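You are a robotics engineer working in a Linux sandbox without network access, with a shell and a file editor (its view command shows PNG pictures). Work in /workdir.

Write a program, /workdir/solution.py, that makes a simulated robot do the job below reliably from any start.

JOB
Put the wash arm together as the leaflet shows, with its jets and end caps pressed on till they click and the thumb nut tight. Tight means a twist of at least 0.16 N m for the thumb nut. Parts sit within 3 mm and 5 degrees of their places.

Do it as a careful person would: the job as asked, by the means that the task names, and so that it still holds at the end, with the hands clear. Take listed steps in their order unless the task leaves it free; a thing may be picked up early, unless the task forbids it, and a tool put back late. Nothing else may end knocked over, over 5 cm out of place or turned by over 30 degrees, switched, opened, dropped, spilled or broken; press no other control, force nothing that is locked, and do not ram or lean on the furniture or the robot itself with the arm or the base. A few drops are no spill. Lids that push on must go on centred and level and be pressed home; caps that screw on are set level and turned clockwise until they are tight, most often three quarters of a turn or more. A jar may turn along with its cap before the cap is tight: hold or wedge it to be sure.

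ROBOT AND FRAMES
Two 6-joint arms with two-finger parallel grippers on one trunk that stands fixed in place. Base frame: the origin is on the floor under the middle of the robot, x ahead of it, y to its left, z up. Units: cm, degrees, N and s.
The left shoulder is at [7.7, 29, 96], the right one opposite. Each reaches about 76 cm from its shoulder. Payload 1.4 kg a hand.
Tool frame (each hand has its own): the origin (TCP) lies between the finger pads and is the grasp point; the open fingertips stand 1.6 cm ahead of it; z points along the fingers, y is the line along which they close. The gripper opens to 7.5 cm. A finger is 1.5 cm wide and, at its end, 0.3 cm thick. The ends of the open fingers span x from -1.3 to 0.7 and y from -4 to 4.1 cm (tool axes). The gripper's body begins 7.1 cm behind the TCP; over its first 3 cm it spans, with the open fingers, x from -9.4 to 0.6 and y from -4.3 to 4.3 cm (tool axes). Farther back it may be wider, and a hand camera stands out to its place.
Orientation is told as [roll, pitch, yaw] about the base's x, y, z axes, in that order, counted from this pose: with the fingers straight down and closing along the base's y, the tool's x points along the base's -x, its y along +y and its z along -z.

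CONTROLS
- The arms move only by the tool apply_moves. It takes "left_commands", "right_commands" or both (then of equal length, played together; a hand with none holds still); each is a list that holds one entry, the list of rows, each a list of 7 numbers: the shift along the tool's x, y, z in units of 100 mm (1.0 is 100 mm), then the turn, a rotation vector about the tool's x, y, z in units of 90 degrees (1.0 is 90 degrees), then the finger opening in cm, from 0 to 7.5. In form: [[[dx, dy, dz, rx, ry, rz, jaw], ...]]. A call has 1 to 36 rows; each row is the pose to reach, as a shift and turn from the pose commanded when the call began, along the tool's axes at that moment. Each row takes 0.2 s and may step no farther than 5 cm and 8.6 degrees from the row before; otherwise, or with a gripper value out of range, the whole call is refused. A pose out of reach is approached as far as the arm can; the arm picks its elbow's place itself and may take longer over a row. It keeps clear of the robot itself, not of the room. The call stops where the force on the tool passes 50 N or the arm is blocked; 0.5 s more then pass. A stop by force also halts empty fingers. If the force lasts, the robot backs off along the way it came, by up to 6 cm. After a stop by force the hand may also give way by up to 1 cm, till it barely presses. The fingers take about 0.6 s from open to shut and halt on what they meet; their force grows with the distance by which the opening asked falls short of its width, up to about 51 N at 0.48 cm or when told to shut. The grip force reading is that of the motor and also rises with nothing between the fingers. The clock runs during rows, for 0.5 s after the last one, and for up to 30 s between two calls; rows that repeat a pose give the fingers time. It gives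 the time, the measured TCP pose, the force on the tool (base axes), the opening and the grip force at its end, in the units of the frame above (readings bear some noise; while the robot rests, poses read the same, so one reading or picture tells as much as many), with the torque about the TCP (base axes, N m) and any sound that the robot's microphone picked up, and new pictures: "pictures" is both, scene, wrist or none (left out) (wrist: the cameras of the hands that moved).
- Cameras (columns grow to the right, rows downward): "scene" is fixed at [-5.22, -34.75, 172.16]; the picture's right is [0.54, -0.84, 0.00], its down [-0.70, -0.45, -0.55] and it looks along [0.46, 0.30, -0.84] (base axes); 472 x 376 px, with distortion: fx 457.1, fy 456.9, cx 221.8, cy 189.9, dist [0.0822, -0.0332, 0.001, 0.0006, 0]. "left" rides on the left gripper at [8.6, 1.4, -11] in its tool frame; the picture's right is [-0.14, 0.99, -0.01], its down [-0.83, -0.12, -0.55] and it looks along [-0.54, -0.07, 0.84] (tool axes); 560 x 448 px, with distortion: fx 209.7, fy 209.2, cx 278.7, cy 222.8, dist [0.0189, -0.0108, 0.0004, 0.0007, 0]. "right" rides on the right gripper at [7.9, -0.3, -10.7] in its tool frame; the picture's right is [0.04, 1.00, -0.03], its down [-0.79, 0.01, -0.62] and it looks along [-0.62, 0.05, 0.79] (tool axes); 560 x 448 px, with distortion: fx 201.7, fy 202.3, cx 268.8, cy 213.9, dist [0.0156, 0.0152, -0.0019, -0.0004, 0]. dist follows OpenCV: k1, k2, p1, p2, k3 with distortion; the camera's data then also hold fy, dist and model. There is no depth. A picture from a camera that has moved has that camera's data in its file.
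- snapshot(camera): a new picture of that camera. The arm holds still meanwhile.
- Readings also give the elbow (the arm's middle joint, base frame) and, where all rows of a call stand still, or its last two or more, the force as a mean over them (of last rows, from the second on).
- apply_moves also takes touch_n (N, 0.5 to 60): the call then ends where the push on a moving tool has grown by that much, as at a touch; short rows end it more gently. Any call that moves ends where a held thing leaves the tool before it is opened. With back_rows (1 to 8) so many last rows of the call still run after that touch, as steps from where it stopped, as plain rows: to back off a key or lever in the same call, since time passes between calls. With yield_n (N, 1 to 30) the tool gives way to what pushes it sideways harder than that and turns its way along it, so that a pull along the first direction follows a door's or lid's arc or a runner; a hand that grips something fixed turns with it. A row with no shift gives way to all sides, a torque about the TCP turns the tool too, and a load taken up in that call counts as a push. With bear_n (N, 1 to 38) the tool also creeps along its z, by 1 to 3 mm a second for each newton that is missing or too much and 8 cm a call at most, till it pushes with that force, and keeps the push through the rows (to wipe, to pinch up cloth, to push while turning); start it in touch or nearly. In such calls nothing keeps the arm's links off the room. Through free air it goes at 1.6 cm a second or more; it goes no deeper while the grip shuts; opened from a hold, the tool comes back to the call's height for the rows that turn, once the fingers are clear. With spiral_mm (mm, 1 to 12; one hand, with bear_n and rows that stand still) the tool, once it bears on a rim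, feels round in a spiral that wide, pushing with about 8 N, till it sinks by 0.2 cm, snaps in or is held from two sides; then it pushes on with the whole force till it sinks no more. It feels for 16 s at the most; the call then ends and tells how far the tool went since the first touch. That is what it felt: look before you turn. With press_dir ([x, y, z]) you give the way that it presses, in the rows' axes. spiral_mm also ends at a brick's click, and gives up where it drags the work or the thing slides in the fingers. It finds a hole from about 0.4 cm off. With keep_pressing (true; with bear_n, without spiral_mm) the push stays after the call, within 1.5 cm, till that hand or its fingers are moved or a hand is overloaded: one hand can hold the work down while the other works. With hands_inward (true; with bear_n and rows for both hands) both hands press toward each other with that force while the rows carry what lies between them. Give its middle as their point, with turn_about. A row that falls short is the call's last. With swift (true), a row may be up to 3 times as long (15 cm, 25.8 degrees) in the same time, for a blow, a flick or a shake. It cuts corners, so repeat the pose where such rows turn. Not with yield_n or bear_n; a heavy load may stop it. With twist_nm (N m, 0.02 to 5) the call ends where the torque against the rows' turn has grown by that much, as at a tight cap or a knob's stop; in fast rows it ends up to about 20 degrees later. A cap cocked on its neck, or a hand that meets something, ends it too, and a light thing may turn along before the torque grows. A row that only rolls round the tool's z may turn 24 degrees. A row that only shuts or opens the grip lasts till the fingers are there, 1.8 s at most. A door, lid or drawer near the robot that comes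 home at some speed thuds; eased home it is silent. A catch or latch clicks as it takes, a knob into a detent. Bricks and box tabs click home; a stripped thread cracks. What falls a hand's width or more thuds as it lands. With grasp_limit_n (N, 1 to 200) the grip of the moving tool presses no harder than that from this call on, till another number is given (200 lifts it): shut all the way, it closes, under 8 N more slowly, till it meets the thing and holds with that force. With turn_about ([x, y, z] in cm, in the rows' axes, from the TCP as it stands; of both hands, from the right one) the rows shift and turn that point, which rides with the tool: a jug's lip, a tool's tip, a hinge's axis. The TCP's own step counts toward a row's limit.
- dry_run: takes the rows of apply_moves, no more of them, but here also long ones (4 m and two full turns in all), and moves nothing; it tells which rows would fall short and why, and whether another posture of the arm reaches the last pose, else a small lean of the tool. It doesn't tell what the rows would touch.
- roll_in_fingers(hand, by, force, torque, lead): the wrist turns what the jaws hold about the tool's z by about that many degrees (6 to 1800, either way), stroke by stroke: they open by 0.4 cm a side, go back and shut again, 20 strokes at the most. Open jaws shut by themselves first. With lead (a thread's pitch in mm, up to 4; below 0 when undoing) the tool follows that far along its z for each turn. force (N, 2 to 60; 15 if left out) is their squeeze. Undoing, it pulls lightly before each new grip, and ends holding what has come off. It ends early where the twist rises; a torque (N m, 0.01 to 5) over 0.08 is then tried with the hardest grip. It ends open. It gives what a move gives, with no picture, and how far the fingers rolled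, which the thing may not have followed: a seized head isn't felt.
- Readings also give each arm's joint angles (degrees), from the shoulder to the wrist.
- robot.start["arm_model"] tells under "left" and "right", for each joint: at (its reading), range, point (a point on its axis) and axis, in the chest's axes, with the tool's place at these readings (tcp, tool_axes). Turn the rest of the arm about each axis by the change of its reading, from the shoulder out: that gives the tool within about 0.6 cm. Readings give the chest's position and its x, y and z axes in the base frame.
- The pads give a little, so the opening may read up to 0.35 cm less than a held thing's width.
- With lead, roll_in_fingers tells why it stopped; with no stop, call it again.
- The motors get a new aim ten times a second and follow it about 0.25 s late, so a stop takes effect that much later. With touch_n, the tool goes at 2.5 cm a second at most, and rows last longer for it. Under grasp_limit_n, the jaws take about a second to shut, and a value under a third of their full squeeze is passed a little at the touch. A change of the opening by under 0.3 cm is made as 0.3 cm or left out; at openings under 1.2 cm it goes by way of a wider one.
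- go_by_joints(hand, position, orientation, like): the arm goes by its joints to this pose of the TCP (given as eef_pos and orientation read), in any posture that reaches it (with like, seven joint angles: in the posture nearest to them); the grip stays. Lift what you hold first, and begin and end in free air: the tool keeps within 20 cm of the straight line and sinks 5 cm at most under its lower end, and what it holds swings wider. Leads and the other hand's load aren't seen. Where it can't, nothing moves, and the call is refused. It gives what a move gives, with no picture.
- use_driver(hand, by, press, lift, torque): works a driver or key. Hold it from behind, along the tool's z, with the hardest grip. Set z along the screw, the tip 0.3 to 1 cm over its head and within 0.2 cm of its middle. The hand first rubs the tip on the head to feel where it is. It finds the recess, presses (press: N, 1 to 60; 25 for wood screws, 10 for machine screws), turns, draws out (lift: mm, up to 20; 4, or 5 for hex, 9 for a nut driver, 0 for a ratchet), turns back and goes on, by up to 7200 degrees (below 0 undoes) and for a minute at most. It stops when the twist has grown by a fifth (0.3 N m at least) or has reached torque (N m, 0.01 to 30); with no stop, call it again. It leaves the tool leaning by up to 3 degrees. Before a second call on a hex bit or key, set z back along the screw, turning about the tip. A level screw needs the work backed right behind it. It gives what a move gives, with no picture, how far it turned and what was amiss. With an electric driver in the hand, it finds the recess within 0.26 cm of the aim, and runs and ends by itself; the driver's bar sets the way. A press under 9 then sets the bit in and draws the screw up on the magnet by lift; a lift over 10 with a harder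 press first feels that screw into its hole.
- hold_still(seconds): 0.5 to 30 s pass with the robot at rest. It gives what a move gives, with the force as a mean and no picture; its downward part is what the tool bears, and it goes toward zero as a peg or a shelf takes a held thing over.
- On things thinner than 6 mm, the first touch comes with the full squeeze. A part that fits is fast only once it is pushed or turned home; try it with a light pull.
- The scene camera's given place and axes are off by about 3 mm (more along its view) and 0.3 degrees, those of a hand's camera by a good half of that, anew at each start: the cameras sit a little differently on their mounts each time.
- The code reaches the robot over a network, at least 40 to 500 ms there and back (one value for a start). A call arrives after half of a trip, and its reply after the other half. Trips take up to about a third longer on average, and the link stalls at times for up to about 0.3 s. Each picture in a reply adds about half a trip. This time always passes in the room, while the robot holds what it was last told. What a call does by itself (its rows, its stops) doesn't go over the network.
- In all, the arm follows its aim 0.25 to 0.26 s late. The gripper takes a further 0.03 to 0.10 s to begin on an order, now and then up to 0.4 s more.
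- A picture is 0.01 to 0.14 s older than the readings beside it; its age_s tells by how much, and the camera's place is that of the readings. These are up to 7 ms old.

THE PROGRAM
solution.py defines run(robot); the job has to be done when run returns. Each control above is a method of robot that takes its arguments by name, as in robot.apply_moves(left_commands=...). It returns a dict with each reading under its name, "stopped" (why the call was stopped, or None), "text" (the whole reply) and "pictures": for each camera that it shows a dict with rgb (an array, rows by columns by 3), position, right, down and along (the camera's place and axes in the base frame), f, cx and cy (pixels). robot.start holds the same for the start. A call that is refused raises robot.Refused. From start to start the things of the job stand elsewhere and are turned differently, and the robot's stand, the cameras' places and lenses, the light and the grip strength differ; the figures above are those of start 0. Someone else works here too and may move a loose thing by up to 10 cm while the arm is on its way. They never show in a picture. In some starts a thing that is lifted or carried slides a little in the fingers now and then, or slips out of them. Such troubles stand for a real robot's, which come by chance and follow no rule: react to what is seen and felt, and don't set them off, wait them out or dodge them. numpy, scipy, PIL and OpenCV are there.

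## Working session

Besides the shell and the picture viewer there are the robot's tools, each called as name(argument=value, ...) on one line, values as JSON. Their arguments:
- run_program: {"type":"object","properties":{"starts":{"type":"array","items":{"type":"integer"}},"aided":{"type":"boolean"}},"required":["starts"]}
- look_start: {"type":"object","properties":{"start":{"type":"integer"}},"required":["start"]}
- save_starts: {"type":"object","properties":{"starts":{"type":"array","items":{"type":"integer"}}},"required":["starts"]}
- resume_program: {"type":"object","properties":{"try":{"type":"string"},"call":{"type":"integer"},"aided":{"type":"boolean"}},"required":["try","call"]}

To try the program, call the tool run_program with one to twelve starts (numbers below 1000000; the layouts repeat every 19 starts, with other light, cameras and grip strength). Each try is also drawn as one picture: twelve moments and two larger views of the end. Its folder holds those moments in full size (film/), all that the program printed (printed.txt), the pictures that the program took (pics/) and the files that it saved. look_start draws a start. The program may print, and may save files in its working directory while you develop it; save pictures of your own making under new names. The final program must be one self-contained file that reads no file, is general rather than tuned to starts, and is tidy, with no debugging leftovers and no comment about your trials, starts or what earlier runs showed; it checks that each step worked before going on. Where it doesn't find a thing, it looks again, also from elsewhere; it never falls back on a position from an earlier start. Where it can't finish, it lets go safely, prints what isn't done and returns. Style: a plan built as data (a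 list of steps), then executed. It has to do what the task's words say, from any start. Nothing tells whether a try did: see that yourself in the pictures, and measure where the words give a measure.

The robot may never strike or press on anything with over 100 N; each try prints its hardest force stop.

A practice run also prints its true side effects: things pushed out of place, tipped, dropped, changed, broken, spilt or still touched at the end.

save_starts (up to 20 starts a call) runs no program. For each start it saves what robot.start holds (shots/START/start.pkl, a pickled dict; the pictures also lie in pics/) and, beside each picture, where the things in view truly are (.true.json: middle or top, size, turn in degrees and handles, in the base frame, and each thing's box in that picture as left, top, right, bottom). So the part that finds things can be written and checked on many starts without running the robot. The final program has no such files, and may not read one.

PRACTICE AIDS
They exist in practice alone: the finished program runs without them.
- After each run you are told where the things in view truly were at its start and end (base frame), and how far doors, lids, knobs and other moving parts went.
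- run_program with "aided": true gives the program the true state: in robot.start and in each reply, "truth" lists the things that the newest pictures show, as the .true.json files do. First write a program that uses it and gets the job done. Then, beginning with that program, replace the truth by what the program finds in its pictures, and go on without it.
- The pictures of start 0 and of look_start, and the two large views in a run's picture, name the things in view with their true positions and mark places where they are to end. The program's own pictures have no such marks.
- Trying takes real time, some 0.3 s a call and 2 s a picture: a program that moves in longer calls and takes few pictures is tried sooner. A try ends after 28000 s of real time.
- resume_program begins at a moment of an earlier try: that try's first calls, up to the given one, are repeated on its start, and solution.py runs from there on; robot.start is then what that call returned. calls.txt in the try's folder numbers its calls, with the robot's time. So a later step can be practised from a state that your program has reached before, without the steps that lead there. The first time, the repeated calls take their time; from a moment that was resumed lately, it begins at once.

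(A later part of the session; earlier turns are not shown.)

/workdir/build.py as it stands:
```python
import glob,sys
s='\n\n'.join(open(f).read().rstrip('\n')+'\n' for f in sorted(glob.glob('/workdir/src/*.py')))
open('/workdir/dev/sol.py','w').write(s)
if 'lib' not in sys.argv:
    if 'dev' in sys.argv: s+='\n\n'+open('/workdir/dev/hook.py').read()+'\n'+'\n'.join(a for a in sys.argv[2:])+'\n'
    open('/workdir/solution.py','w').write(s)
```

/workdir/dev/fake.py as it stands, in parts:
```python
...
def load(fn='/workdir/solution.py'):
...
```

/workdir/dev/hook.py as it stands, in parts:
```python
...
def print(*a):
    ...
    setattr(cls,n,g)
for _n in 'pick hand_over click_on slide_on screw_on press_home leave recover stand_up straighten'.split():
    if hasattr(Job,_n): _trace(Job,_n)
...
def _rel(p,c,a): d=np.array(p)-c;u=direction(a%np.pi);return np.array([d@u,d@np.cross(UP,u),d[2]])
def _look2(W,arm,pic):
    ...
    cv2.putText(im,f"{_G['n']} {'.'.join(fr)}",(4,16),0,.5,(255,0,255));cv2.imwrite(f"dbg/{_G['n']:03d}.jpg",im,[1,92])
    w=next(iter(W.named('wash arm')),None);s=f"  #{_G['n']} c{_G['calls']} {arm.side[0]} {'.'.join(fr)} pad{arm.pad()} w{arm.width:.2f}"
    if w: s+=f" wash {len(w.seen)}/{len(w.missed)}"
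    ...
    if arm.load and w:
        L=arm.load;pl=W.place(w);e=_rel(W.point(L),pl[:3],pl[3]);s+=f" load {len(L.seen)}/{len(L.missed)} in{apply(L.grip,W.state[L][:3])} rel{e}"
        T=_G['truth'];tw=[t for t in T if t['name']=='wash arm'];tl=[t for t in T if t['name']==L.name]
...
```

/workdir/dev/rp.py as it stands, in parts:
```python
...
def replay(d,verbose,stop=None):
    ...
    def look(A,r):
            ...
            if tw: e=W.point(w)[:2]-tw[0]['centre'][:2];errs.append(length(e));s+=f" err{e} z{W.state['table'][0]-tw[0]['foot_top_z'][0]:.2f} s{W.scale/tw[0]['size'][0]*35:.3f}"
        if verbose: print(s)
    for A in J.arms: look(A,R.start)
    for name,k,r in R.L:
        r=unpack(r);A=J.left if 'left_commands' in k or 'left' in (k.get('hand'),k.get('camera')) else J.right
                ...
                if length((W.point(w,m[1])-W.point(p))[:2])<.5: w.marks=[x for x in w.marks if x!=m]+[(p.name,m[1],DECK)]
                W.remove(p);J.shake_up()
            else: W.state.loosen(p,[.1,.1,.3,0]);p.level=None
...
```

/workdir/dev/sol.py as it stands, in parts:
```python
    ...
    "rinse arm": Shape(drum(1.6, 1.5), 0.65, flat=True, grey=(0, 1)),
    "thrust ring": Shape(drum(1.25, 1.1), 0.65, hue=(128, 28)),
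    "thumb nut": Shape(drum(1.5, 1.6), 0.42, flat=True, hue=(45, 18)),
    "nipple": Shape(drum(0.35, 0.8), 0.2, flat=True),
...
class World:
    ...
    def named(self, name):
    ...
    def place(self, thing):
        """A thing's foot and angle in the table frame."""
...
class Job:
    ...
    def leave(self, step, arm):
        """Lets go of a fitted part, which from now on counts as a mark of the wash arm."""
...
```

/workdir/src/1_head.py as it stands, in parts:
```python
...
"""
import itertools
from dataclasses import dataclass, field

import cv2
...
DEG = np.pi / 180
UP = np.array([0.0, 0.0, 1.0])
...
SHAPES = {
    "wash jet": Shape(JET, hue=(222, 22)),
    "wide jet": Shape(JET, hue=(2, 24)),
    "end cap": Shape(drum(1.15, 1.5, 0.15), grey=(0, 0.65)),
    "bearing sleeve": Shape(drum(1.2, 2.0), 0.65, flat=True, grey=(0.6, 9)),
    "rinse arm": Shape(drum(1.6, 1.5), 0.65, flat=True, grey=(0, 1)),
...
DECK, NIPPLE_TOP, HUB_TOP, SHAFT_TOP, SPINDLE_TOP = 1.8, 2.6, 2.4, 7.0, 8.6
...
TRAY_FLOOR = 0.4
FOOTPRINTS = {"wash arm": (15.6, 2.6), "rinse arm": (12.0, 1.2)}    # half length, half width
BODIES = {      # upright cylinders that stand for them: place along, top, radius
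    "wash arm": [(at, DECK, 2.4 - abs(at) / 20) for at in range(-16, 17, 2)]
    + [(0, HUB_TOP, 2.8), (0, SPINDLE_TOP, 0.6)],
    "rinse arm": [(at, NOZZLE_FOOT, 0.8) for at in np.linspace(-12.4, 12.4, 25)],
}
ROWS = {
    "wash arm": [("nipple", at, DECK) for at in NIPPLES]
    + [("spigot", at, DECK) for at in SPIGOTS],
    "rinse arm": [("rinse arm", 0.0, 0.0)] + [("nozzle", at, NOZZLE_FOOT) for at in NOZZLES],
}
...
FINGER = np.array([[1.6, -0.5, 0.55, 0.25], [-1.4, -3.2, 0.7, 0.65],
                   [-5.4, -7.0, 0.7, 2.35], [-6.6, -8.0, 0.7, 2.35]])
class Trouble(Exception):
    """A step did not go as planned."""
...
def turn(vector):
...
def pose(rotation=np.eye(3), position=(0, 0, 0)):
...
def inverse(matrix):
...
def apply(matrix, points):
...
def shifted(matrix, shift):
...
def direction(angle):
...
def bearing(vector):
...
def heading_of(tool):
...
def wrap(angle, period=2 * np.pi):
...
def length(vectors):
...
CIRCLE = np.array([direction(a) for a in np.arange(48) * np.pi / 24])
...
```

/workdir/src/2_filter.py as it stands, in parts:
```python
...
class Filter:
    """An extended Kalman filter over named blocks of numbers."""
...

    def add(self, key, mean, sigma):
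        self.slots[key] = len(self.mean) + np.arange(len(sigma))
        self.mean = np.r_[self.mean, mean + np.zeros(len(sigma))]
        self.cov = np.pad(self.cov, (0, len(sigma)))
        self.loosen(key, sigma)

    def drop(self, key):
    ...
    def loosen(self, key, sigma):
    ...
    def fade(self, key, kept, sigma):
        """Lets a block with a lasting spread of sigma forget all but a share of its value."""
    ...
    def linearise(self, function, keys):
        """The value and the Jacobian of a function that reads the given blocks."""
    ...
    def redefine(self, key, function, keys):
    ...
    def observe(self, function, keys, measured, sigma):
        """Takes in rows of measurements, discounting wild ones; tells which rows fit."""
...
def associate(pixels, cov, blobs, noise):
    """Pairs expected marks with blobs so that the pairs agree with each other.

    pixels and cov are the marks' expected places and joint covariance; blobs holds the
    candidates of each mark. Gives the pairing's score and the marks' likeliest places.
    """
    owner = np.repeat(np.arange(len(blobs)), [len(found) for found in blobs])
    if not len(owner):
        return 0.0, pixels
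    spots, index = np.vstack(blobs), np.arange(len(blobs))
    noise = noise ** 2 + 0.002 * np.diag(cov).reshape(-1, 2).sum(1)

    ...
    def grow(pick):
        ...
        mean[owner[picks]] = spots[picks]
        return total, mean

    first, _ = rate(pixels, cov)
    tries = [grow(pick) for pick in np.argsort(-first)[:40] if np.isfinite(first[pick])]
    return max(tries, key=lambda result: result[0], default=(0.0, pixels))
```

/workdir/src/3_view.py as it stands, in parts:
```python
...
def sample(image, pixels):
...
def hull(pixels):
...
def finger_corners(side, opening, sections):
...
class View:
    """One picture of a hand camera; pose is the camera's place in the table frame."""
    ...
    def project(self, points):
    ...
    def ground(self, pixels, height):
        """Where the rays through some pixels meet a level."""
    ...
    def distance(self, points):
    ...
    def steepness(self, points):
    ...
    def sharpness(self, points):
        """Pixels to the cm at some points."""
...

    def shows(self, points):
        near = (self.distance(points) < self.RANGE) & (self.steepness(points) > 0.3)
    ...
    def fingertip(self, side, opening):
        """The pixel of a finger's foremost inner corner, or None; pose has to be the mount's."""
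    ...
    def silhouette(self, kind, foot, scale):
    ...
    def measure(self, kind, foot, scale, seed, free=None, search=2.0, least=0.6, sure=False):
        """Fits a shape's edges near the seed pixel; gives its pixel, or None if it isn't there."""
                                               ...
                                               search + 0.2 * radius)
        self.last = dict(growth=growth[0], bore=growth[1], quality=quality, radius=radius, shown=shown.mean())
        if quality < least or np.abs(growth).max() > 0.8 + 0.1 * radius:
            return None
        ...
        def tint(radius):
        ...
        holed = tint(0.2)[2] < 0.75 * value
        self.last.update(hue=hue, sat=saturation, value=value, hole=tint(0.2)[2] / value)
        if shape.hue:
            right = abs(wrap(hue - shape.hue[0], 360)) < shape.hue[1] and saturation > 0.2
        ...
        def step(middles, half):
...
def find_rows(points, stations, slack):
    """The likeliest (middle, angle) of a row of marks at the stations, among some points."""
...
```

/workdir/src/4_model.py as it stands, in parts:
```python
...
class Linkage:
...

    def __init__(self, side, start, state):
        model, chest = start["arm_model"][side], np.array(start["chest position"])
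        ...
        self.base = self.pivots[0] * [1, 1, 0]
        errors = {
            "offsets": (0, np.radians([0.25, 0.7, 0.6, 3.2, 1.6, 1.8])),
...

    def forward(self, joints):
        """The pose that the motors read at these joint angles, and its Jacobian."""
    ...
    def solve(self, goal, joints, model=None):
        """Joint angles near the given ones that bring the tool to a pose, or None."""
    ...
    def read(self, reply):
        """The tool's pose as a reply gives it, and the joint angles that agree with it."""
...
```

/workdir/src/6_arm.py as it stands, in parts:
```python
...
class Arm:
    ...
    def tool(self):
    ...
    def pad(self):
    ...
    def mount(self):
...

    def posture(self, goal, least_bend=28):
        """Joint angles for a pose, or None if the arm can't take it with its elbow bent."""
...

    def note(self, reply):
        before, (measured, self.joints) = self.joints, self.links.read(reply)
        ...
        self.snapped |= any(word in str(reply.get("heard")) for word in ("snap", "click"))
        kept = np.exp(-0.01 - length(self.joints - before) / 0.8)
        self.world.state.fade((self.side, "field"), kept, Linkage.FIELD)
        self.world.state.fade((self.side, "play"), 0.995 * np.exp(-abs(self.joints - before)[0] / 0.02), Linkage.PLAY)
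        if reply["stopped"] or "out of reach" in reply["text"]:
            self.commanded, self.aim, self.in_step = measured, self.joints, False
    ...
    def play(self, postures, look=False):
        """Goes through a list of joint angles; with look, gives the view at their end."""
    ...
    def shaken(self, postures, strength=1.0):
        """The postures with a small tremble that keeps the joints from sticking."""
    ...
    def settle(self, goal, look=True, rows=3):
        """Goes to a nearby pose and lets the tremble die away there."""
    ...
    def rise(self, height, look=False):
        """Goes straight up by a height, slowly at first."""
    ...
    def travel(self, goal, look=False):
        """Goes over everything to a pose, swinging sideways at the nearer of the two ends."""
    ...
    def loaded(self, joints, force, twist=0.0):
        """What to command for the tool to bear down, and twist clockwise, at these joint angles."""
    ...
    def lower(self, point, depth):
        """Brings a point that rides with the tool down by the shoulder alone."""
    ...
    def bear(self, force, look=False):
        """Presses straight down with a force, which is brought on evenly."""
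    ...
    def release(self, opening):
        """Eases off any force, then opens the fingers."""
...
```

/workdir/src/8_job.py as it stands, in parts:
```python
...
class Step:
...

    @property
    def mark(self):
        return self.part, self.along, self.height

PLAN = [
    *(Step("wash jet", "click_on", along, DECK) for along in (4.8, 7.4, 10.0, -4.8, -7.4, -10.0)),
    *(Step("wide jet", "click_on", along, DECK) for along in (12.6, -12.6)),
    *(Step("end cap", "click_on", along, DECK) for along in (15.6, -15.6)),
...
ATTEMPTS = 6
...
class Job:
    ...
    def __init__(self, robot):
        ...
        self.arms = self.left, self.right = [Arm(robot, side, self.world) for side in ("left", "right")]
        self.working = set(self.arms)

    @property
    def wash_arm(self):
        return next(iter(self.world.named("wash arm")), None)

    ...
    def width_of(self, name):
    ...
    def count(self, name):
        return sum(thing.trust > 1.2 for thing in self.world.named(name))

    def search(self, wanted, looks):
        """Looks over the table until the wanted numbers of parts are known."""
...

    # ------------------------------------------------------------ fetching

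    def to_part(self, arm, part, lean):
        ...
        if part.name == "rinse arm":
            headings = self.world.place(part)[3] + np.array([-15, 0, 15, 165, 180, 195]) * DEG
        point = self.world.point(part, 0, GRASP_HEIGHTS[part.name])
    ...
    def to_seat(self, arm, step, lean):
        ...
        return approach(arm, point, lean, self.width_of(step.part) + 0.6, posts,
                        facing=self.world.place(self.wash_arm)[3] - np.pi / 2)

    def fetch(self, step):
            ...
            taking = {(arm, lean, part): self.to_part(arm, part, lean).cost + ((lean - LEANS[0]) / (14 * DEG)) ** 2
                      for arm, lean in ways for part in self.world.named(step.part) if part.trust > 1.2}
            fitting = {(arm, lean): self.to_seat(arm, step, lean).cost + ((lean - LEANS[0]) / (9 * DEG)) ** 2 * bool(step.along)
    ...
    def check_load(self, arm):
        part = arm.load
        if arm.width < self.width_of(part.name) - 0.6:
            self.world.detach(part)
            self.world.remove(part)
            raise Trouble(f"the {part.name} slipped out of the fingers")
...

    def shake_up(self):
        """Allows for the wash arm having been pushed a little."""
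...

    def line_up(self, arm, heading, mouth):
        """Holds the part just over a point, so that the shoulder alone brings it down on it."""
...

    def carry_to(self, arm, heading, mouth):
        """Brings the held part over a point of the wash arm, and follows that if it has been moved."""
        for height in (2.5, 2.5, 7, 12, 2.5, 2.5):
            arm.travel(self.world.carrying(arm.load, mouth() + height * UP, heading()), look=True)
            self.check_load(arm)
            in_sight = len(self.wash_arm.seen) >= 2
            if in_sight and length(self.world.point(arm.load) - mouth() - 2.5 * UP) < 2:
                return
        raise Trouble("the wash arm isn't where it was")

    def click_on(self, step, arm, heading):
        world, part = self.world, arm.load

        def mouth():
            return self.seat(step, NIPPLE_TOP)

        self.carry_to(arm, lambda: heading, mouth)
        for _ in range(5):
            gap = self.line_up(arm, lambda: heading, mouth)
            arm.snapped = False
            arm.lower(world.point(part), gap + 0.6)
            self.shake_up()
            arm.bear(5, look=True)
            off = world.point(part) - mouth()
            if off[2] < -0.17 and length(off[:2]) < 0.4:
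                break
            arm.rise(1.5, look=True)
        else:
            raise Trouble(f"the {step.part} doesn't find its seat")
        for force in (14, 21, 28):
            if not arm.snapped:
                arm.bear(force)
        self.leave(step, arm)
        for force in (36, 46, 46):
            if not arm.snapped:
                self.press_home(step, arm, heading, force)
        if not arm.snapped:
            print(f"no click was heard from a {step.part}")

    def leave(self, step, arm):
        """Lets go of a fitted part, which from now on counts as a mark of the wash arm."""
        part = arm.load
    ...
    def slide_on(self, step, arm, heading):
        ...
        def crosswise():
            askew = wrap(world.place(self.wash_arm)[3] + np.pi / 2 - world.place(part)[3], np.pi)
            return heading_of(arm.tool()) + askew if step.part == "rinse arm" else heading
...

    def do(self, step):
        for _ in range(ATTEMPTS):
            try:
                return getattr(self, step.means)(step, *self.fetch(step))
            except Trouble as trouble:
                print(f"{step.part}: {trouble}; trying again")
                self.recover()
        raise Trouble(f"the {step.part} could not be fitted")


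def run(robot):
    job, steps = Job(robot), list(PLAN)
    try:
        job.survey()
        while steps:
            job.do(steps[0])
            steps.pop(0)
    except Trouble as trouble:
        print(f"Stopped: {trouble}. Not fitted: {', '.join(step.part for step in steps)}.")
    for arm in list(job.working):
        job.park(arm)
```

```bash
cd /workdir
cat > dev/ed.py <<'EOF'
def sub(p,old,new,n=1):
    p='/workdir/src/'+p if '/' not in p else p;s=open(p).read();assert s.count(old)>=1,('MISSING',old[:60]);assert n==0 or s.count(old)==n,('COUNT',s.count(old),old[:60]);open(p,'w').write(s.replace(old,new))
def between(p,a,b,new):
    p='/workdir/src/'+p if '/' not in p else p;s=open(p).read();assert s.count(a)==1,('COUNT',s.count(a),a);i=s.index(a);j=s.index(b,i+1) if b else len(s);open(p,'w').write(s[:i]+new+s[j:])
EOF
cd dev && python3 - <<'EOF'
from ed import *
# ---- filter
sub('2_filter.py','''    def add(self, key, mean, sigma):
        self.slots[key]''','''    def add(self, key, mean, sigma):
        """Starts a block, or starts it afresh."""
        if key in self.slots:
            self.drop(key)
        self.slots[key]''')
sub('2_filter.py','''candidates of each mark. Gives the pairing's score and the marks' likeliest places.''','''candidates of each mark. Gives the pairing's score, and for each mark its likeliest
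    place and how many pixels that may be off.''')
between('2_filter.py','''    if not len(owner):
''','''    noise = noise ** 2''','''    spots, index = np.vstack(blobs), np.arange(len(blobs))
''')
sub('2_filter.py','''        return total, mean
''','''        return total, mean, spread
''')
sub('2_filter.py','''    return max(tries, key=lambda result: result[0], default=(0.0, pixels))''','''    score, mean, spread = max(tries, key=lambda result: result[0], default=(0.0, pixels, cov))
    return score, list(zip(mean, np.sqrt(np.diag(spread).reshape(-1, 2).max(1))))''')
# ---- model
between('4_model.py','        errors = {','    def forward','''        self.keys = [(side, name) for name in self.ERRORS] + ["table"]
        self.memo = None, None
        self.forget()

    def forget(self):
        for name, (mean, sigma) in self.ERRORS.items():
            self.state.add((self.side, name), mean, sigma)

    def moved(self, change):
        """Lets the errors that depend on the posture change with a move of the joints."""
        for name, way in ("field", length(change) / 0.8), ("play", abs(change[0]) / 0.02):
            self.state.fade((self.side, name), np.exp(-0.01 - way), self.ERRORS[name][1])

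''')
between('4_model.py','    FIELD = ','    def __init__','''    ERRORS = {      # mean and spread
        "offsets": (0, np.radians([0.25, 0.7, 0.6, 3.2, 1.6, 1.8])),
        "sag": (np.radians([-0.65, 0, -0.7, 0]), np.radians([0.6, 0.2, 0.8, 0.3])),
        "base": ([0, 0, 0, 0.2 * DEG, -0.85 * DEG], [0.3, 0.3, 0.3, 0.3 * DEG, 0.55 * DEG]),
        "field": (0, [0.09] * 3 + [0.08 * DEG] * 3),        # changes smoothly with the posture
        "play": (0, [0.18 * DEG]),                          # slack of the first joint
        "mount": (0, [0.2] * 3 + [0.2 * DEG] * 3),          # of the camera
    }

''')
# ---- arm
between('6_arm.py','        kept = np.exp(-0.01','        if reply["stopped"]','''        self.links.moved(self.joints - before)
''')
between('6_arm.py','    def posture(self','    def note(','''    def posture(self, goal, least_bend=28, yielding=False):
        """Joint angles for a pose, or None; a yielding arm stops short of its joints' limits."""
        azimuth = self.azimuth(goal[:3, 3])
        roll = wrap(heading_of(goal) - azimuth)
        joints = self.links.solve(goal, np.array([-azimuth, 0.7, 1.4, 0.8, 1.57, roll]))
        if joints is None or joints[2] < least_bend * DEG:
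            return None
        within = np.clip(joints, *(self.links.limits + np.radians([4, -4])).T)
        return within if np.abs(within - joints).max() <= yielding * 25 * DEG else None

    def nearest(self, goal):
        """Joint angles for a pose, drawn in toward the shoulder as far as need be."""
        inward = -direction(self.azimuth(goal[:3, 3]))
        for pull in np.arange(0, 25, 0.7):
            joints = self.posture(shifted(goal, inward * pull), yielding=True)
            if joints is not None:
                return joints
        raise Trouble(f"the {self.side} hand can't reach a place")

''')
sub('3_view.py','''        self.last = dict(growth=growth[0], bore=growth[1], quality=quality, radius=radius, shown=shown.mean())
''','')
sub('3_view.py','''        self.last.update(hue=hue, sat=saturation, value=value, hole=tint(0.2)[2] / value)
''','')
sub('3_view.py','''    def shows(self, points):''','''    def plainness(self, kind, foot):
        """The size in pixels of the least detail that a shape is told by."""
        shape = SHAPES[kind]
        return ((shape.bore or 0.2) if shape.steel else shape.radius) * self.sharpness(foot) * self.steepness(foot)

    def shows(self, points):''')
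EOF
cat > ../src/5_world.py <<'EOF'
# ---------------------------------------------------------------- the things on the table

@dataclass(eq=False)
class Thing:
    """A rigid thing; the filter holds its foot's x, y, z and its angle under this key."""
    name: str
    marks: list                     # (shape, place along the thing, height)
    holder: object = None           # the arm that carries it, or the wash arm that it sits on
    grip: np.ndarray = None         # from the table frame at the grasp to tool axes
    level: float = None             # the height of what it stands on, once that is sure
    trust: float = 0.0
    seen: list = field(default_factory=list)    # its marks found in the last picture
    missed: list = field(default_factory=list)  # those that should have been found


class World:
    """All that is known of the table and the things on it."""

    def __init__(self, start):
        self.state, self.things, self.sought = Filter(), [], set(SHAPES)
        self.usual_table = start["chest position"][2] - 22
        self.forget()

    def forget(self):
        """Keeps only what the wash arm carries, and where it was last."""
        for thing in self.loose():
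            self.remove(thing)
        self.state.add("table", self.usual_table, [2.0])
        self.state.add("scale", 1, [0.05])
        self.found, self.surprised = False, False

    @property
    def scale(self):
        return self.state["scale"][0]

    @property
    def wash_arm(self):
        return next((thing for thing in self.things if thing.name == "wash arm"), None)

    def loose(self, name=None):
        return [thing for thing in self.things
                if thing.holder is None and thing.name != "wash arm" and name in (None, thing.name)]

    def frame(self, thing):
        """The frame in which the filter holds a thing."""
        if thing.holder is None:
            return np.eye(4)
        if isinstance(thing.holder, Thing):
            block = self.state[thing.holder]
            return pose(turn(UP * block[3]), block[:3])
        return thing.holder.tool() @ thing.grip

    def angle(self, thing):
        return bearing(self.frame(thing)[:3, :3] @ direction(self.state[thing][3]))

    def point(self, thing, along=0.0, height=0.0):
        """A point of a thing, given at the thing's nominal size, in the table frame."""
        block = self.state[thing]
        point = block[:3] + self.scale * (direction(block[3]) * along + UP * height)
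        return point if thing.holder is None else apply(self.frame(thing), point)

    def centre(self, thing, mark):
        kind, along, height = mark
        return self.point(thing, along, height + SHAPES[kind].centre)

    def add(self, name, foot, angle=0.0, marks=None):
        thing = Thing(name, list(marks or ROWS.get(name, [(name, 0.0, 0.0)])))
        self.things.append(thing)
        self.guess(thing, foot, angle)
        return thing

    def guess(self, thing, foot, angle):
        height, spread = (0.0, 0.0) if thing.name == "wash arm" else (0.8 * TRAY_FLOOR, 0.2)
        self.state.add(thing, np.r_[foot[:2], height, angle], [3, 3, spread, 0.2])
        thing.level = None

    def remove(self, thing):
        self.things.remove(thing)
        self.state.drop(thing)

    def attach(self, thing, arm):
        """From now on the thing rides with an arm's tool."""
        grip = inverse(arm.tool())

        def carried():
            frame, block = inverse(arm.tool() @ grip), self.state[thing]
            return np.r_[apply(frame, block[:3]), block[3] + frame[1, 0]]

        self.state.redefine(thing, carried, arm.links.keys + [thing])
        thing.holder, thing.grip, arm.load = arm, grip, thing

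    def detach(self, thing):
        self.state.redefine(thing, lambda: np.r_[self.point(thing), self.angle(thing)],
                            thing.holder.links.keys + [thing])
        thing.holder.load = thing.holder = None

    def fit(self, thing, along, height):
        """From now on a held part belongs to the wash arm."""
        self.detach(thing)
        if thing.name in ROWS:
            angle = self.angle(thing) - self.angle(self.wash_arm)
            self.state.add(thing, [0, 0, height * self.scale, angle], [0.04, 0.04, 0.1, 2 * DEG])
            thing.holder = self.wash_arm
            return
        self.remove(thing)
        if along:
            others = [mark for mark in self.wash_arm.marks if mark[1] != along]
            self.wash_arm.marks = others + [(thing.name, along, height)]

    def carrying(self, thing, foot, heading):
        """The tool pose at a heading that holds a thing upright with its foot at a point."""
        at_grasp = inverse(thing.grip)
        spin = turn(UP * (heading - heading_of(at_grasp)))
        return pose(spin, foot - spin @ self.state[thing][:3]) @ at_grasp

    def look(self, arm, picture):
        """Takes in a picture of an arm's camera."""
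        view = View(picture, arm.mount(), arm.width)
        if arm.load is None and arm.width > 2.5 and arm.pad()[2] > 4.5:
            self.sight_fingers(arm, view)
        view.pose = arm.tool() @ arm.mount()
        if arm.load:
            self.follow_slip(arm, view)
        blobs = view.blobs()
        for thing in self.things:
            thing.seen, thing.missed = [], []
        marks = self.expected(view, self.things if self.found else self.loose(), 0.8)
        self.take_in(arm, view, marks, self.match(arm, view, blobs, marks)[1])
        if self.found and len(self.wash_arm.missed) > max(len(self.wash_arm.seen), 2):
            self.surprised = True
        self.weed(view)
        self.find_bars(arm, view, blobs)
        self.find_parts(arm, view, blobs)
        self.settle_levels()
        return view

    def sight_fingers(self, arm, view):
        """Learns from the open fingertips how the camera sits on the hand."""
        tips = {side: view.fingertip(side, arm.width) for side in (-1, 1)}
        tips = {side: pixel for side, pixel in tips.items() if pixel is not None}

        def pixels():
            view.pose = arm.mount()
            return view.project([finger_corners(side, arm.width, FINGER)[2] for side in tips])

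        if len(tips) == 2:
            self.state.observe(pixels, [(arm.side, "mount")], list(tips.values()), 0.6)

    def follow_slip(self, arm, view):
        """Moves a held thing to where it shows, if it has slid in the fingers."""
        thing, mark = arm.load, arm.load.marks[0]
        seed = view.project(self.centre(thing, mark))
        pixel = view.measure(mark[0], self.point(thing), self.scale, seed, search=8, sure=True)
        if pixel is not None and length(pixel - seed) > 1.2:
            self.state.loosen(thing, [0.08, 0.08, 0.4, 0.03])
            self.state.observe(*self.predictor(arm, view, [(thing, mark)]), pixel, 0.7)

    def expected(self, view, things, plainness=0.0):
        marks = [(thing, mark, self.centre(thing, mark)) for thing in things for mark in thing.marks]
        return [(thing, mark) for thing, mark, centre in marks
                if view.plainness(mark[0], centre) > plainness and view.shows(centre + CIRCLE[::12] * 0.2).any()]

    def predictor(self, arm, view, marks):
        """A function that gives the marks' pixels, and the blocks that it reads."""
        def pixels():
            view.pose = arm.tool() @ arm.mount()
            return view.project([self.centre(thing, mark) for thing, mark in marks])

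        things = [thing for thing, _ in marks]
        return pixels, arm.links.keys + ["scale"] + things + [t.holder for t in things if isinstance(t.holder, Thing)]

    def match(self, arm, view, blobs, marks):
        if not marks:
            return 0.0, []
        pixels, jacobian = self.state.linearise(*self.predictor(arm, view, marks))
        noise = [0.6 + 0.15 * view.sharpness(self.centre(*pair)) for pair in marks]
        candidates = [blobs[mark[0]][:0 if thing is arm.load else None] for thing, mark in marks]
        return associate(pixels.reshape(-1, 2), jacobian @ self.state.cov @ jacobian.T, candidates, np.array(noise))

    def take_in(self, arm, view, marks, seeds):
        """Measures marks near their seed pixels, the nearest first, and updates the filter."""
        free, found = view.free.copy(), []
        ranges = [view.distance(self.centre(*pair)) for pair in marks]
        for index in np.argsort(ranges):
            (thing, mark), (seed, slack) = marks[index], seeds[index]
            kind, foot = mark[0], self.point(thing, *mark[1:])
            known = thing is arm.load or (thing.trust > 1.2 and ranges[index] < 22)
            search = 2 + (0 if SHAPES[kind].steel else min(1.5 * slack, 5))
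            pixel = view.measure(kind, foot, self.scale, seed, free, search, sure=known)
            outline = view.silhouette(kind, foot, self.scale) + seed - view.project(self.centre(thing, mark))
            clear = sample(free, outline).mean()
            faint = SHAPES[kind].steel and view.plainness(kind, foot) < 1.3
            if pixel is not None:
                sigma = (0.2 + 0.01 * ranges[index]) * (3 - 2 * clear) + 0.2 * faint * view.sharpness(foot)
                found.append((marks[index], pixel, [sigma]))
            elif clear > 0.8:
                thing.missed.append(mark)
            if not SHAPES[kind].steel and (pixel is not None or thing.holder):
                edge = np.int32(hull(outline).round())
                cv2.polylines(cv2.fillConvexPoly(free, edge, 0), [edge], True, 0, 3)
        if found:
            pairs, pixels, sigmas = zip(*found)
            fits = self.state.observe(*self.predictor(arm, view, pairs), pixels, np.array(sigmas))
            for (thing, mark), fit in zip(pairs, fits):
                (thing.seen if fit else thing.missed).append(mark)
        view.pose = arm.tool() @ arm.mount()

    def weed(self, view):
        """Drops the loose things that don't show where they should, or where another shows."""
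        for thing in self.loose():
            foot = self.point(thing)
            if thing.seen or thing.missed:
                weight = min(2, 30 / view.distance(foot)) ** 2
                thing.trust = min(thing.trust + (1 if len(thing.seen) > len(thing.missed) else -0.7) * weight, 8)
            doubled = any(other.seen and other.trust > thing.trust * bool(thing.seen) and self.gap(other, foot) < 0.3
                          for other in self.loose() if thing.name not in ROWS)
            if thing.trust < 0 or doubled:
                self.remove(thing)

    def find_row(self, arm, view, blobs, name, marks, last_angle):
        """Searches a whole picture for the wash arm or the rinse arm; gives its middle and angle."""
        heights = {kind: height + SHAPES[kind].centre for kind, _, height in marks}
        points = np.vstack([view.ground(blobs[kind], height) for kind, height in heights.items()])
        rows = []
        for middle, angle in find_rows(points, sorted({along for _, along, _ in marks}), 0.2):
            angle = last_angle + wrap(angle - last_angle, np.pi)
            trial = self.add(name, middle, angle, marks)
            pairs = self.expected(view, [trial])
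            score, seeds = self.match(arm, view, blobs, pairs)
            count = sum(view.measure(mark[0], self.point(trial, *mark[1:]), self.scale, seed) is not None
                        for (_, mark), (seed, _) in zip(pairs, seeds))
            self.remove(trial)
            if count >= 0.8 * len(marks):
                rows.append((score, middle, angle))
        return max(rows, key=lambda row: row[0])[1:] if rows else None

    def find_bars(self, arm, view, blobs):
        """Finds the wash arm and the rinse arm where they are unknown or have been moved."""
        for name in ["wash arm"] + ["rinse arm"] * ("rinse arm" in self.sought):
            thing = next((thing for thing in self.things if thing.name == name), None)
            if thing and (thing.holder or len(thing.seen) > 2 * len(thing.missed)):
                continue
            last = (thing.marks, self.angle(thing)) if thing else (ROWS[name], np.pi / 2)
            row = self.find_row(arm, view, blobs, name, *last)
            if row is None:
                continue
            if thing is None:
                thing = self.add(name, *row)
            elif thing is self.wash_arm and not self.found or len(thing.missed) > 1:
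                self.guess(thing, *row)
            elif length((row[0] - self.point(thing))[:2]) > 2.0:
                self.guess(thing, *row)
                self.surprised = True
            else:
                continue
            self.found |= thing is self.wash_arm
            thing.trust, thing.seen, thing.missed = 3, [], []
            marks = self.expected(view, [thing])
            self.take_in(arm, view, marks, self.match(arm, view, blobs, marks)[1])
            for other in self.loose():
                if other is not thing and self.gap(thing, self.point(other)) < 0:
                    self.remove(other)

    def find_parts(self, arm, view, blobs):
        """Adds the small parts that a picture shows where none was known."""
        marks, seeds = [], []
        for kind, shape in SHAPES.items():
            if shape.steel or kind in ROWS or kind not in self.sought:
                continue
            for seed, centre in zip(blobs[kind], view.ground(blobs[kind], TRAY_FLOOR + shape.centre)):
                foot = centre - UP * shape.centre
                near = [t for t in self.things if t.holder is None and self.gap(t, foot) < 0.8 * shape.radius]
                if view.distance(foot) > 45 or any(t.name in ROWS or not t.missed for t in near):
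                    continue
                pixel = view.measure(kind, foot, self.scale, seed, least=0.72)
                if pixel is not None and not self.explained(view, pixel, marks):
                    for thing in near:
                        self.remove(thing)
                    thing = self.add(kind, view.ground(pixel, TRAY_FLOOR + shape.centre)[0])
                    thing.trust = min(2, 30 / view.distance(foot)) ** 2 / 2
                    marks.append((thing, thing.marks[0]))
                    seeds.append((pixel, 0))
        self.take_in(arm, view, marks, seeds)

    def explained(self, view, pixel, new_marks):
        """Whether a pixel lies on a mark that is accounted for."""
        marks = new_marks + [(thing, mark) for thing in self.things
                             for mark in (thing.marks if thing.holder or thing.name in ROWS else thing.seen)]
        outlines = (view.silhouette(mark[0], self.point(thing, *mark[1:]), self.scale) for thing, mark in marks)
        return any(cv2.pointPolygonTest(hull(outline), tuple(pixel), True) > -1 for outline in outlines)

    def gap(self, thing, point):
        """The level distance from a thing's edge to a point."""
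        half, radius = FOOTPRINTS.get(thing.name) or (0.0, SHAPES[thing.name].radius)
        offset, axis = (point - self.point(thing)) * [1, 1, 0], direction(self.angle(thing))
        along = np.clip(offset @ axis, -half * self.scale, half * self.scale)
        return length(offset - np.multiply.outer(along, axis)) - radius * self.scale

    def settle_levels(self):
        """Sets loose things on the tray's floor or on the table once it is sure which."""
        for thing in self.loose():
            if thing.level is None:
                height, sigma = self.state[thing][2], self.state.sigma(thing)[2]
                odds = TRAY_FLOOR * (height - TRAY_FLOOR / 2) / sigma ** 2
                if abs(odds) > 7:
                    thing.level = TRAY_FLOOR * (odds > 0)
                    self.state.observe(lambda: self.state[thing][2], [thing], thing.level, 0.02)

    def posts(self, without=None):
        """All that stands on the table, as rows of x, y, top and radius of upright cylinders."""
        rows = [[0, 0, 0, 0]]
        for thing in self.things:
            if thing is without or thing.holder not in (None, self.wash_arm):
                continue
            posts = [(along, height + SHAPES[kind].height, SHAPES[kind].radius) for kind, along, height in thing.marks]
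            rows += [np.r_[self.point(thing, along, top), radius * self.scale]
                     for along, top, radius in posts + BODIES.get(thing.name, [])]
        return np.array(rows)
EOF
python3 - <<'EOF'
from ed import *
J='8_job.py'
sub(J,'''        return next(iter(self.world.named("wash arm")), None)''','''        return self.world.wash_arm''')
sub(J,'self.world.named(name)','self.world.loose(name)')
sub(J,'self.world.named(step.part)','self.world.loose(step.part)')
sub(J,'self.world.place(part)[3]','self.world.angle(part)')
sub(J,'self.world.place(self.wash_arm)[3]','self.world.angle(self.wash_arm)')
sub(J,'world.place(self.wash_arm)[3] + np.pi / 2 - world.place(part)[3]','world.angle(self.wash_arm) + np.pi / 2 - world.angle(part)')
sub(J,'''        self.working = set(self.arms)
''','''        self.working, self.steps = set(self.arms), list(PLAN)
        for arm in self.arms:
            self.world.look(arm, robot.start["pictures"][arm.side])
''')
between(J,'    def search(self','    # ------------------------------------------------------------ fetching','''    def look_beside(self, arm, ahead, aside):
        self.look_at(arm, self.world.point(self.wash_arm) + [ahead, aside * np.sign(arm.links.base[1]), 0])

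    def search(self, wanted, looks):
        """Looks over the table until the wanted numbers of parts are known."""
        for arm in sorted(self.arms, key=lambda arm: arm not in self.working):
            for look in looks:
                if any(self.count(name) < number for name, number in wanted.items()):
                    self.look_beside(arm, *look)

    def forget(self):
        self.world.forget()
        for arm in self.arms:
            arm.links.forget()

    def survey(self):
        """Maps the table and gauges both arms by it, anew if the pictures don't agree."""
        for again in range(3):
            if again:
                self.forget()
            for spot in FIRST_LOOKS * 2:
                if not self.world.found:
                    self.look_at(self.left if spot[1] > 0 else self.right, spot)
            if not self.world.found:
                raise Trouble("the wash arm was not found")
            for arm, looks in (self.left, [(0, 0)] + LOOKS[:3]), (self.right, LOOKS[:3]):
                for look in looks:
                    self.look_beside(arm, *look)
            if not self.world.surprised:
                break
        self.search(Counter(step.part for step in self.steps), LOOKS[3:])

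''')
sub('1_head.py','import itertools\n','import itertools\nfrom collections import Counter\n')
between(J,'    def shake_up(self','    def line_up','''    def shake_up(self, arm):
        """Allows for a push having moved the wash arm and bent the robot's arm a little."""
        self.world.state.loosen(self.wash_arm, [0.12, 0.12, 0, 0.6 * DEG])
        self.world.state.loosen((arm.side, "field"), [0.06] * 3 + [0.1 * DEG] * 3)

''')
sub(J,'self.shake_up()','self.shake_up(arm)',0)
between(J,'    def carry_to(self','        for force in (14, 21, 28)','''    def carry_to(self, arm, heading, mouth):
        """Brings the held part over a point of the wash arm, and follows that if it has been moved."""
        world, wash_arm = self.world, self.wash_arm
        for height in (0, 0, 5, 0, 9, 0):
            spot = (world.point(wash_arm) - [height, 0, 0] if height else mouth()) * [1, 1, 0]
            above = spot + UP * (SPINDLE_TOP * world.scale + 2 + height)
            arm.travel(world.carrying(arm.load, above, heading()), look=True)
            self.check_load(arm)
            in_sight = len(wash_arm.seen) >= max(3, 2 * len(wash_arm.missed))
            if in_sight and length((spot - mouth())[:2]) < 1.5:
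                return arm.travel(world.carrying(arm.load, mouth() + 2 * UP, heading()))
        raise Trouble("the wash arm isn't where it was")

    def touch_down(self, arm, heading, mouth):
        """Sets the held part on a point with a light push; gives how far below the point it got."""
        gap = self.line_up(arm, heading, mouth)
        arm.lower(self.world.point(arm.load), gap + 0.6)
        self.shake_up(arm)
        arm.bear(5, look=True)
        return (mouth() - self.world.point(arm.load))[2]

    def gauge(self, arm, mouth):
        """Learns where the part sits in the fingers from its resting at a mouth's height, and lifts it."""
        world, part = self.world, arm.load
        world.state.loosen(part, [0.3, 0.3, 0.3, 0])
        arm.look()
        world.state.observe(lambda: (world.point(part) - mouth())[2], arm.links.keys + [part, "scale"], 0.0, 0.03)
        self.shake_up(arm)
        arm.rise(1.2)

    def set_on(self, arm, heading, mouth, depth):
        """Brings the held part into a mouth, where it should sink by a depth."""
        def rim():
            return mouth() + direction(heading() + np.pi / 2) * 0.7

        self.carry_to(arm, heading, mouth)
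        for attempt in range(5):
            if depth < 0.5 and attempt % 2 == 0:
                self.touch_down(arm, heading, rim)
                self.gauge(arm, mouth)
            arm.snapped = False
            if self.touch_down(arm, heading, mouth) > 0.55 * depth:
                return
            self.gauge(arm, mouth)
        raise Trouble(f"the {arm.load.name} doesn't find its seat")

    def click_on(self, step, arm, heading):
        self.set_on(arm, lambda: heading, lambda: self.seat(step, NIPPLE_TOP), 0.28 if step.part == "end cap" else 0.7)
''')
between(J,'''        part = arm.load
        self.world.detach(part)
        self.world.remove(part)
        if step.along:''','        self.shake_up(arm)\n        arm.release(self.width_of(step.part)','''        self.world.fit(arm.load, step.along, step.height)
''')
sub(J,'''        """Lets go of a fitted part, which from now on counts as a mark of the wash arm."""''','''        """Lets go of a fitted part."""''')
between(J,'''
    @property
    def mark(self):''','''

PLAN''','')
between(J,'    def do(self, step):',None,'''    def do(self, step):
        for attempt in range(ATTEMPTS):
            try:
                if attempt % 3 == 2:
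                    self.forget()
                    self.survey()
                return getattr(self, step.means)(step, *self.fetch(step))
            except Trouble as trouble:
                print(f"{step.part}: {trouble}; trying again")
                self.recover()
        raise Trouble(f"the {step.part} could not be fitted")


def run(robot):
    job = Job(robot)
    try:
        job.survey()
        while job.steps:
            job.world.sought = {step.part for step in job.steps}
            job.do(job.steps[0])
            job.steps.pop(0)
    except Trouble as trouble:
        print(f"Stopped: {trouble}. Not fitted: {', '.join(step.part for step in job.steps)}.")
    for arm in list(job.working):
        job.park(arm)
''')
sub('/workdir/dev/hook.py',"w=next(iter(W.named('wash arm')),None)","w=W.wash_arm")
sub('/workdir/dev/hook.py',"pl=W.place(w);e=_rel(W.point(L),pl[:3],pl[3])","e=_rel(W.point(L),W.point(w),W.angle(w))")
sub('/workdir/dev/hook.py',"stand_up straighten'","stand_up straighten survey forget gauge'")
sub('/workdir/dev/rp.py',"J.shake_up()","J.shake_up(A)",0)
sub('/workdir/dev/rp.py',"    for A in J.arms: look(A,R.start)\n","    n=2\n")
sub('/workdir/dev/rp.py',"        if verbose: print(s)","        if verbose: print(s+' SURPRISE'*W.surprised)\n        W.surprised=False")
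EOF
cd .. && python3 build.py lib && cd dev && python3 rp.py -v 015_start11 | head -14; python3 rp.py 015_start2 015_start3 015_start8
```

```text
#3 l [35.4 17.9 17.7] parts 2/0 of 4 wash 9/1 err[-0.32 -0.22] z-1.26 s1.009
#4 l [44.7  4.2 15.7] parts 4/0 of 7 wash 10/0 err[-0.32 -0.3 ] z-0.62 s0.995
#5 l [33.8 30.9 16.4] parts 10/0 of 8 wash 1/0 err[-0.18 -0.44] z-0.52 s0.991
#6 l [41.7 34.3 17. ] parts 5/2 of 8 wash 5/0 err[-0.18 -0.35] z-0.45 s0.991
#7 l [35.2 18.9 16.8] parts 6/0 of 8 wash 7/0 err[-0.14 -0.38] z-0.42 s0.994
#8 r [ 34.  -21.3  16.2] parts 8/0 of 12 wash 9/1 err[-6.99 -4.3 ] z-0.16 s0.997 SURPRISE
#9 r [ 41.6 -24.7  12.6] parts 6/1 of 12 wash 1/4 err[-6.6  -4.14] z-0.46 s1.000 SURPRISE
#10 r [33.4 -8.7 14.2] parts 2/2 of 12 wash 7/3 err[-3.1  -1.65] z-0.67 s0.999 SURPRISE
#11 r [ 33.5 -31.8  15.4] parts 8/0 of 13 wash 0/1 err[-2.78 -1.7 ] z-0.82 s1.000
#12 r [ 30.  -18.6  15.2] parts 9/2 of 15 wash 9/1 err[-4.77 -4.46] z-0.86 s1.001
#13 r [ 48.  -17.   13.8] parts 4/0 of 13 wash 1/5 err[-4.51 -3.67] z-1.19 s1.005 SURPRISE
#14 l [33.6 40.6 17.8] parts 10/0 of 13 wash 0/1 err[-4.52 -3.67] z-1.24 s1.004
#15 l [35.  31.7 17.2] parts 8/1 of 13 wash 2/1 err[-4.36 -3.32] z-1.34 s1.004
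#16 l [50.4 26.4 17.1] parts 5/0 of 13 wash 0/4 err[-4.38 -3.32] z-1.37 s1.004 SURPRISE
015_start2 pics 80 wash err med 0.02 max 0.47 [221   7 319   5] things 11
015_start3 pics 45 wash err med 0.13 max 0.45 [ 85   1 256   1] things 14
015_start8 pics 45 wash err med 0.22 max 2.09 [ 57   0 186   7] things 16
```

```bash
cd /workdir/dev && python3 rp.py -v 015_start8 | awk 'NR<=12 || /err\[ *-?[12]/' | head -20
cat > x_nut.py <<'EOF'
def _screw(self, step, arm, heading):
    world, part = self.world, arm.load
    az=arm.azimuth(self.seat(step));H=[h for h in az+np.arange(60,-61,-10)*DEG if arm.posture(world.carrying(part,self.seat(step),h),32) is not None]
    print('H',np.array(H)/DEG)
    mouth=lambda:self.seat(step,SPINDLE_TOP)
    self.set_on(arm,lambda:H[0],mouth,.3)
    arm.bear(12,look=True)
    def rep():
        T={t['name']:t for t in _G['truth']};r=arm.reply
        print('  N h %.0f'%(heading_of(arm.tool())/DEG),'M',r[arm.side+'_moment'],'F',r[arm.side+'_force'],'lag %.2f'%((arm.joints-arm.aim)[5]/DEG),'w',arm.width,[(T[n]['centre'],T[n]['yaw'],T[n]['tilt']) if n=='thumb nut' else T[n]['yaw'] for n in('thumb nut','thrust ring','rinse arm','wash arm') if n in T])
    rep()
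    for k in range(10):
        foot=world.point(part)
        for i,h in enumerate(H[1:]):
            arm.play([arm.loaded(arm.nearest(world.carrying(part,foot,h))-arm.droop,12)],look=i%3==2)
            if i%3==2: rep()
        foot=world.point(part);arm.release(5.2);foot=world.point(part)
        arm.play(arm.shaken([arm.nearest(world.carrying(part,foot,h))-arm.droop for h in np.linspace(H[-1],H[0],20)]))
        self.shake_up(arm);arm.settle(world.carrying(part,np.r_[self.seat(step)[:2],foot[2]],H[0]),look=False);arm.grip(0);arm.bear(12)
    self.leave(step,arm)
Job.screw_on=_screw
EOF
cd .. && python3 build.py dev "PLAN[:]=PLAN[10:]" "$(cat dev/x_nut.py)"
```

```text
#3 l [36.  18.1 17.3] parts 10/0 of 10 wash 9/0 err[-1.76  1.13] z0.05 s0.952
#4 l [49.1  9.6 17. ] parts 8/0 of 10 wash 10/0 err[-0.39  0.32] z-0.07 s0.992
#5 l [41.7 32.6 17. ] parts 6/0 of 10 wash 1/0 err[-0.26  0.3 ] z-0.06 s0.994
#6 l [52.8 36.4 17.4] parts 7/0 of 11 wash 1/0 err[-0.23  0.35] z-0.00 s0.996
#7 l [45.8 20.7 17.3] parts 7/0 of 11 wash 2/0 err[-0.29  0.34] z0.01 s0.993
#8 r [ 41.4 -19.7  17.2] parts 10/0 of 14 wash 2/0 err[-0.23  0.32] z-0.05 s0.996
#9 r [ 52.9 -23.   17.3] parts 8/0 of 14 wash 4/0 err[-0.21  0.27] z0.13 s0.994
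#10 r [46.5 -8.  17.3] parts 5/0 of 14 wash 6/0 err[-0.14  0.28] z0.21 s0.994
#11 r [ 43.3 -29.5  16.8] parts 10/0 of 14 wash 1/0 err[-0.13  0.25] z0.24 s0.995
#12 r [ 33.6 -20.8  17.1] parts 10/0 of 14 wash 1/0 err[-0.15  0.25] z0.19 s0.995
#13 r [ 52.2 -17.3  17.5] parts 8/0 of 14 wash 5/0 err[-0.15  0.24] z0.19 s0.994
#14 l [42.6 42.5 17.2] parts 7/0 of 14 wash 1/0 err[-0.15  0.23] z0.20 s0.993
```

run_program(starts=[7,14,17], aided=true)

```text
start 7: the program ran to its end; ended at 664 s after 335 calls; force stops 0; side effects: none; picture: runs/016_start7/film.png
truly, at the start (base frame, cm): wash arm middle [46.5, -2.1, 77.6], turned -107.0 degrees; bearing sleeve middle [39.5, -26.6, 74.7], turned 76.0 degrees; rinse arm middle [47.8, 33.2, 74.7], turned 89.0 degrees; thrust ring middle [39.1, 27.3, 74.3], turned -51.0 degrees; wash jet middle [35.9, -27.8, 74.6], turned 159.0 degrees; wash jet middle [35.5, -38.1, 74.6], turned -159.0 degrees; wash jet middle [40.5, -31.1, 74.6], turned -67.0 degrees; wash jet middle [45.5, -25.6, 74.6], turned 7.0 degrees; wash jet middle [45.8, -34.2, 74.6], turned 170.0 degrees; wash jet middle [47.7, -38.5, 74.6], turned -73.0 degrees; wide jet middle [36.1, -33.1, 74.6], turned -20.0 degrees; wide jet middle [51.9, -36.0, 74.6], turned -102.0 degrees; end cap middle [46.1, 23.9, 74.5], turned 14.0 degrees; end cap middle [51.0, -32.3, 74.5], turned -26.0 degrees; thumb nut middle [57.1, 25.0, 74.6], turned 0.0 degrees; jet tray middle [44.2, -31.8, 74.0], turned -91.0 degrees
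truly, at the end (base frame, cm): wash arm middle [47.1, -2.9, 77.6], turned -108.0 degrees; bearing sleeve middle [47.1, -2.8, 76.9], turned 74.0 degrees; rinse arm middle [47.1, -2.9, 78.8], turned 72.0 degrees; thrust ring middle [47.1, -2.9, 79.8], turned -93.0 degrees; wash jet middle [35.9, -27.8, 74.6], turned 159.0 degrees; wash jet middle [35.5, -38.1, 74.6], turned -159.0 degrees; wash jet middle [40.5, -31.1, 74.6], turned -67.0 degrees; wash jet middle [45.5, -25.6, 74.6], turned 7.0 degrees; wash jet middle [45.8, -34.2, 74.6], turned 170.0 degrees; wash jet middle [47.7, -38.5, 74.6], turned -73.0 degrees; wide jet middle [36.1, -33.1, 74.6], turned -20.0 degrees; wide jet middle [51.9, -36.0, 74.6], turned -102.0 degrees; end cap middle [45.8, 23.2, 74.5], turned 11.0 degrees; end cap middle [51.0, -32.3, 74.5], turned -26.0 degrees; thumb nut middle [47.1, -2.9, 81.5], turned -8.0 degrees; jet tray middle [44.2, -31.8, 74.0], turned -91.0 degrees
END calls 335 pics 124 t 664 real 699 cpu 31

start 14: the program ran to its end; ended at 691 s after 317 calls; force stops 0; side effects: none; picture: runs/016_start14/film.png
truly, at the start (base frame, cm): wash arm middle [50.5, -0.6, 77.6], turned -78.0 degrees; bearing sleeve middle [51.0, 26.9, 74.7], turned 68.0 degrees; rinse arm middle [48.0, 35.3, 74.6], turned 118.0 degrees; thrust ring middle [58.9, -29.3, 74.3], turned -21.0 degrees; wash jet middle [42.4, -29.6, 74.6], turned 10.0 degrees; wash jet middle [40.0, -35.0, 74.6], turned -50.0 degrees; wash jet middle [41.4, -22.2, 74.6], turned 14.0 degrees; wash jet middle [53.6, -26.4, 74.6], turned 6.0 degrees; wash jet middle [52.0, -29.5, 74.6], turned -105.0 degrees; wash jet middle [56.3, -35.7, 74.6], turned 110.0 degrees; wide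 jet middle [46.7, -30.3, 74.6], turned 105.0 degrees; wide jet middle [50.5, -33.5, 74.6], turned 142.0 degrees; end cap middle [46.5, -24.6, 74.5], turned -47.0 degrees; end cap middle [43.0, 25.9, 74.5], turned -112.0 degrees; thumb nut middle [56.7, 34.0, 74.5], turned -127.0 degrees; rinse arm tray middle [49.0, 32.6, 73.9], turned -70.0 degrees
truly, at the end (base frame, cm): wash arm middle [50.3, -0.8, 77.6], turned -77.0 degrees; bearing sleeve middle [50.3, -0.8, 76.9], turned 54.0 degrees; rinse arm middle [50.3, -0.8, 78.8], turned 102.0 degrees; thrust ring middle [50.3, -0.8, 79.8], turned 12.0 degrees; wash jet middle [42.4, -29.6, 74.6], turned 10.0 degrees; wash jet middle [40.0, -35.0, 74.6], turned -50.0 degrees; wash jet middle [41.4, -22.2, 74.6], turned 14.0 degrees; wash jet middle [53.6, -26.4, 74.6], turned 6.0 degrees; wash jet middle [52.0, -29.5, 74.6], turned -105.0 degrees; wash jet middle [56.3, -35.7, 74.6], turned 110.0 degrees; wide jet middle [46.7, -30.3, 74.6], turned 105.0 degrees; wide jet middle [50.5, -33.5, 74.6], turned 142.0 degrees; end cap middle [46.5, -24.6, 74.5], turned -47.0 degrees; end cap middle [43.0, 25.9, 74.5], turned -112.0 degrees; thumb nut middle [50.3, -0.8, 81.8], turned 149.0 degrees; rinse arm tray middle [49.0, 32.6, 73.9], turned -70.0 degrees
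END calls 317 pics 116 t 691 real 917 cpu 33

start 17: the program ran to its end; ended at 594 s after 301 calls; force stops 0; side effects: none; picture: runs/016_start17/film.png
truly, at the start (base frame, cm): wash arm middle [41.2, 15.6, 78.7], turned -100.0 degrees; bearing sleeve middle [33.7, -11.3, 76.0], turned 133.0 degrees; rinse arm middle [45.1, 47.7, 75.9], turned 63.0 degrees; thrust ring middle [40.7, -19.1, 75.6], turned -137.0 degrees; wash jet middle [37.6, -16.1, 75.8], turned -47.0 degrees; wash jet middle [28.5, -9.8, 75.8], turned -43.0 degrees; wash jet middle [30.2, -14.0, 75.8], turned -65.0 degrees; wash jet middle [36.8, -20.2, 75.8], turned 114.0 degrees; wash jet middle [26.0, -13.8, 75.8], turned -122.0 degrees; wash jet middle [42.7, -23.7, 75.8], turned -145.0 degrees; wide jet middle [25.1, -21.0, 75.8], turned 143.0 degrees; wide jet middle [37.6, -9.8, 75.8], turned 96.0 degrees; end cap middle [32.4, 45.8, 75.7], turned 137.0 degrees; end cap middle [42.5, 41.4, 75.7], turned 66.0 degrees; thumb nut middle [50.0, 40.2, 75.8], turned 66.0 degrees; jet tray middle [34.4, -16.9, 75.2], turned -103.0 degrees
truly, at the end (base frame, cm): wash arm middle [41.5, 15.1, 78.7], turned -101.0 degrees; bearing sleeve middle [41.5, 15.1, 78.1], turned 170.0 degrees; rinse arm middle [41.5, 15.1, 79.9], turned 80.0 degrees; thrust ring middle [41.5, 15.1, 80.9], turned -102.0 degrees; wash jet middle [37.6, -16.1, 75.8], turned -47.0 degrees; wash jet middle [28.5, -9.8, 75.8], turned -43.0 degrees; wash jet middle [30.2, -14.0, 75.8], turned -65.0 degrees; wash jet middle [36.8, -20.2, 75.8], turned 114.0 degrees; wash jet middle [26.0, -13.8, 75.8], turned -122.0 degrees; wash jet middle [42.7, -23.7, 75.8], turned -145.0 degrees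; wide jet middle [25.1, -21.0, 75.8], turned 143.0 degrees; wide jet middle [37.6, -9.8, 75.8], turned 96.0 degrees; end cap middle [32.4, 45.8, 75.7], turned 137.0 degrees; end cap middle [42.5, 41.4, 75.7], turned 66.0 degrees; thumb nut middle [41.5, 15.1, 82.7], turned -37.0 degrees; jet tray middle [34.4, -16.9, 75.2], turned -103.0 degrees
END calls 301 pics 104 t 594 real 933 cpu 28
```

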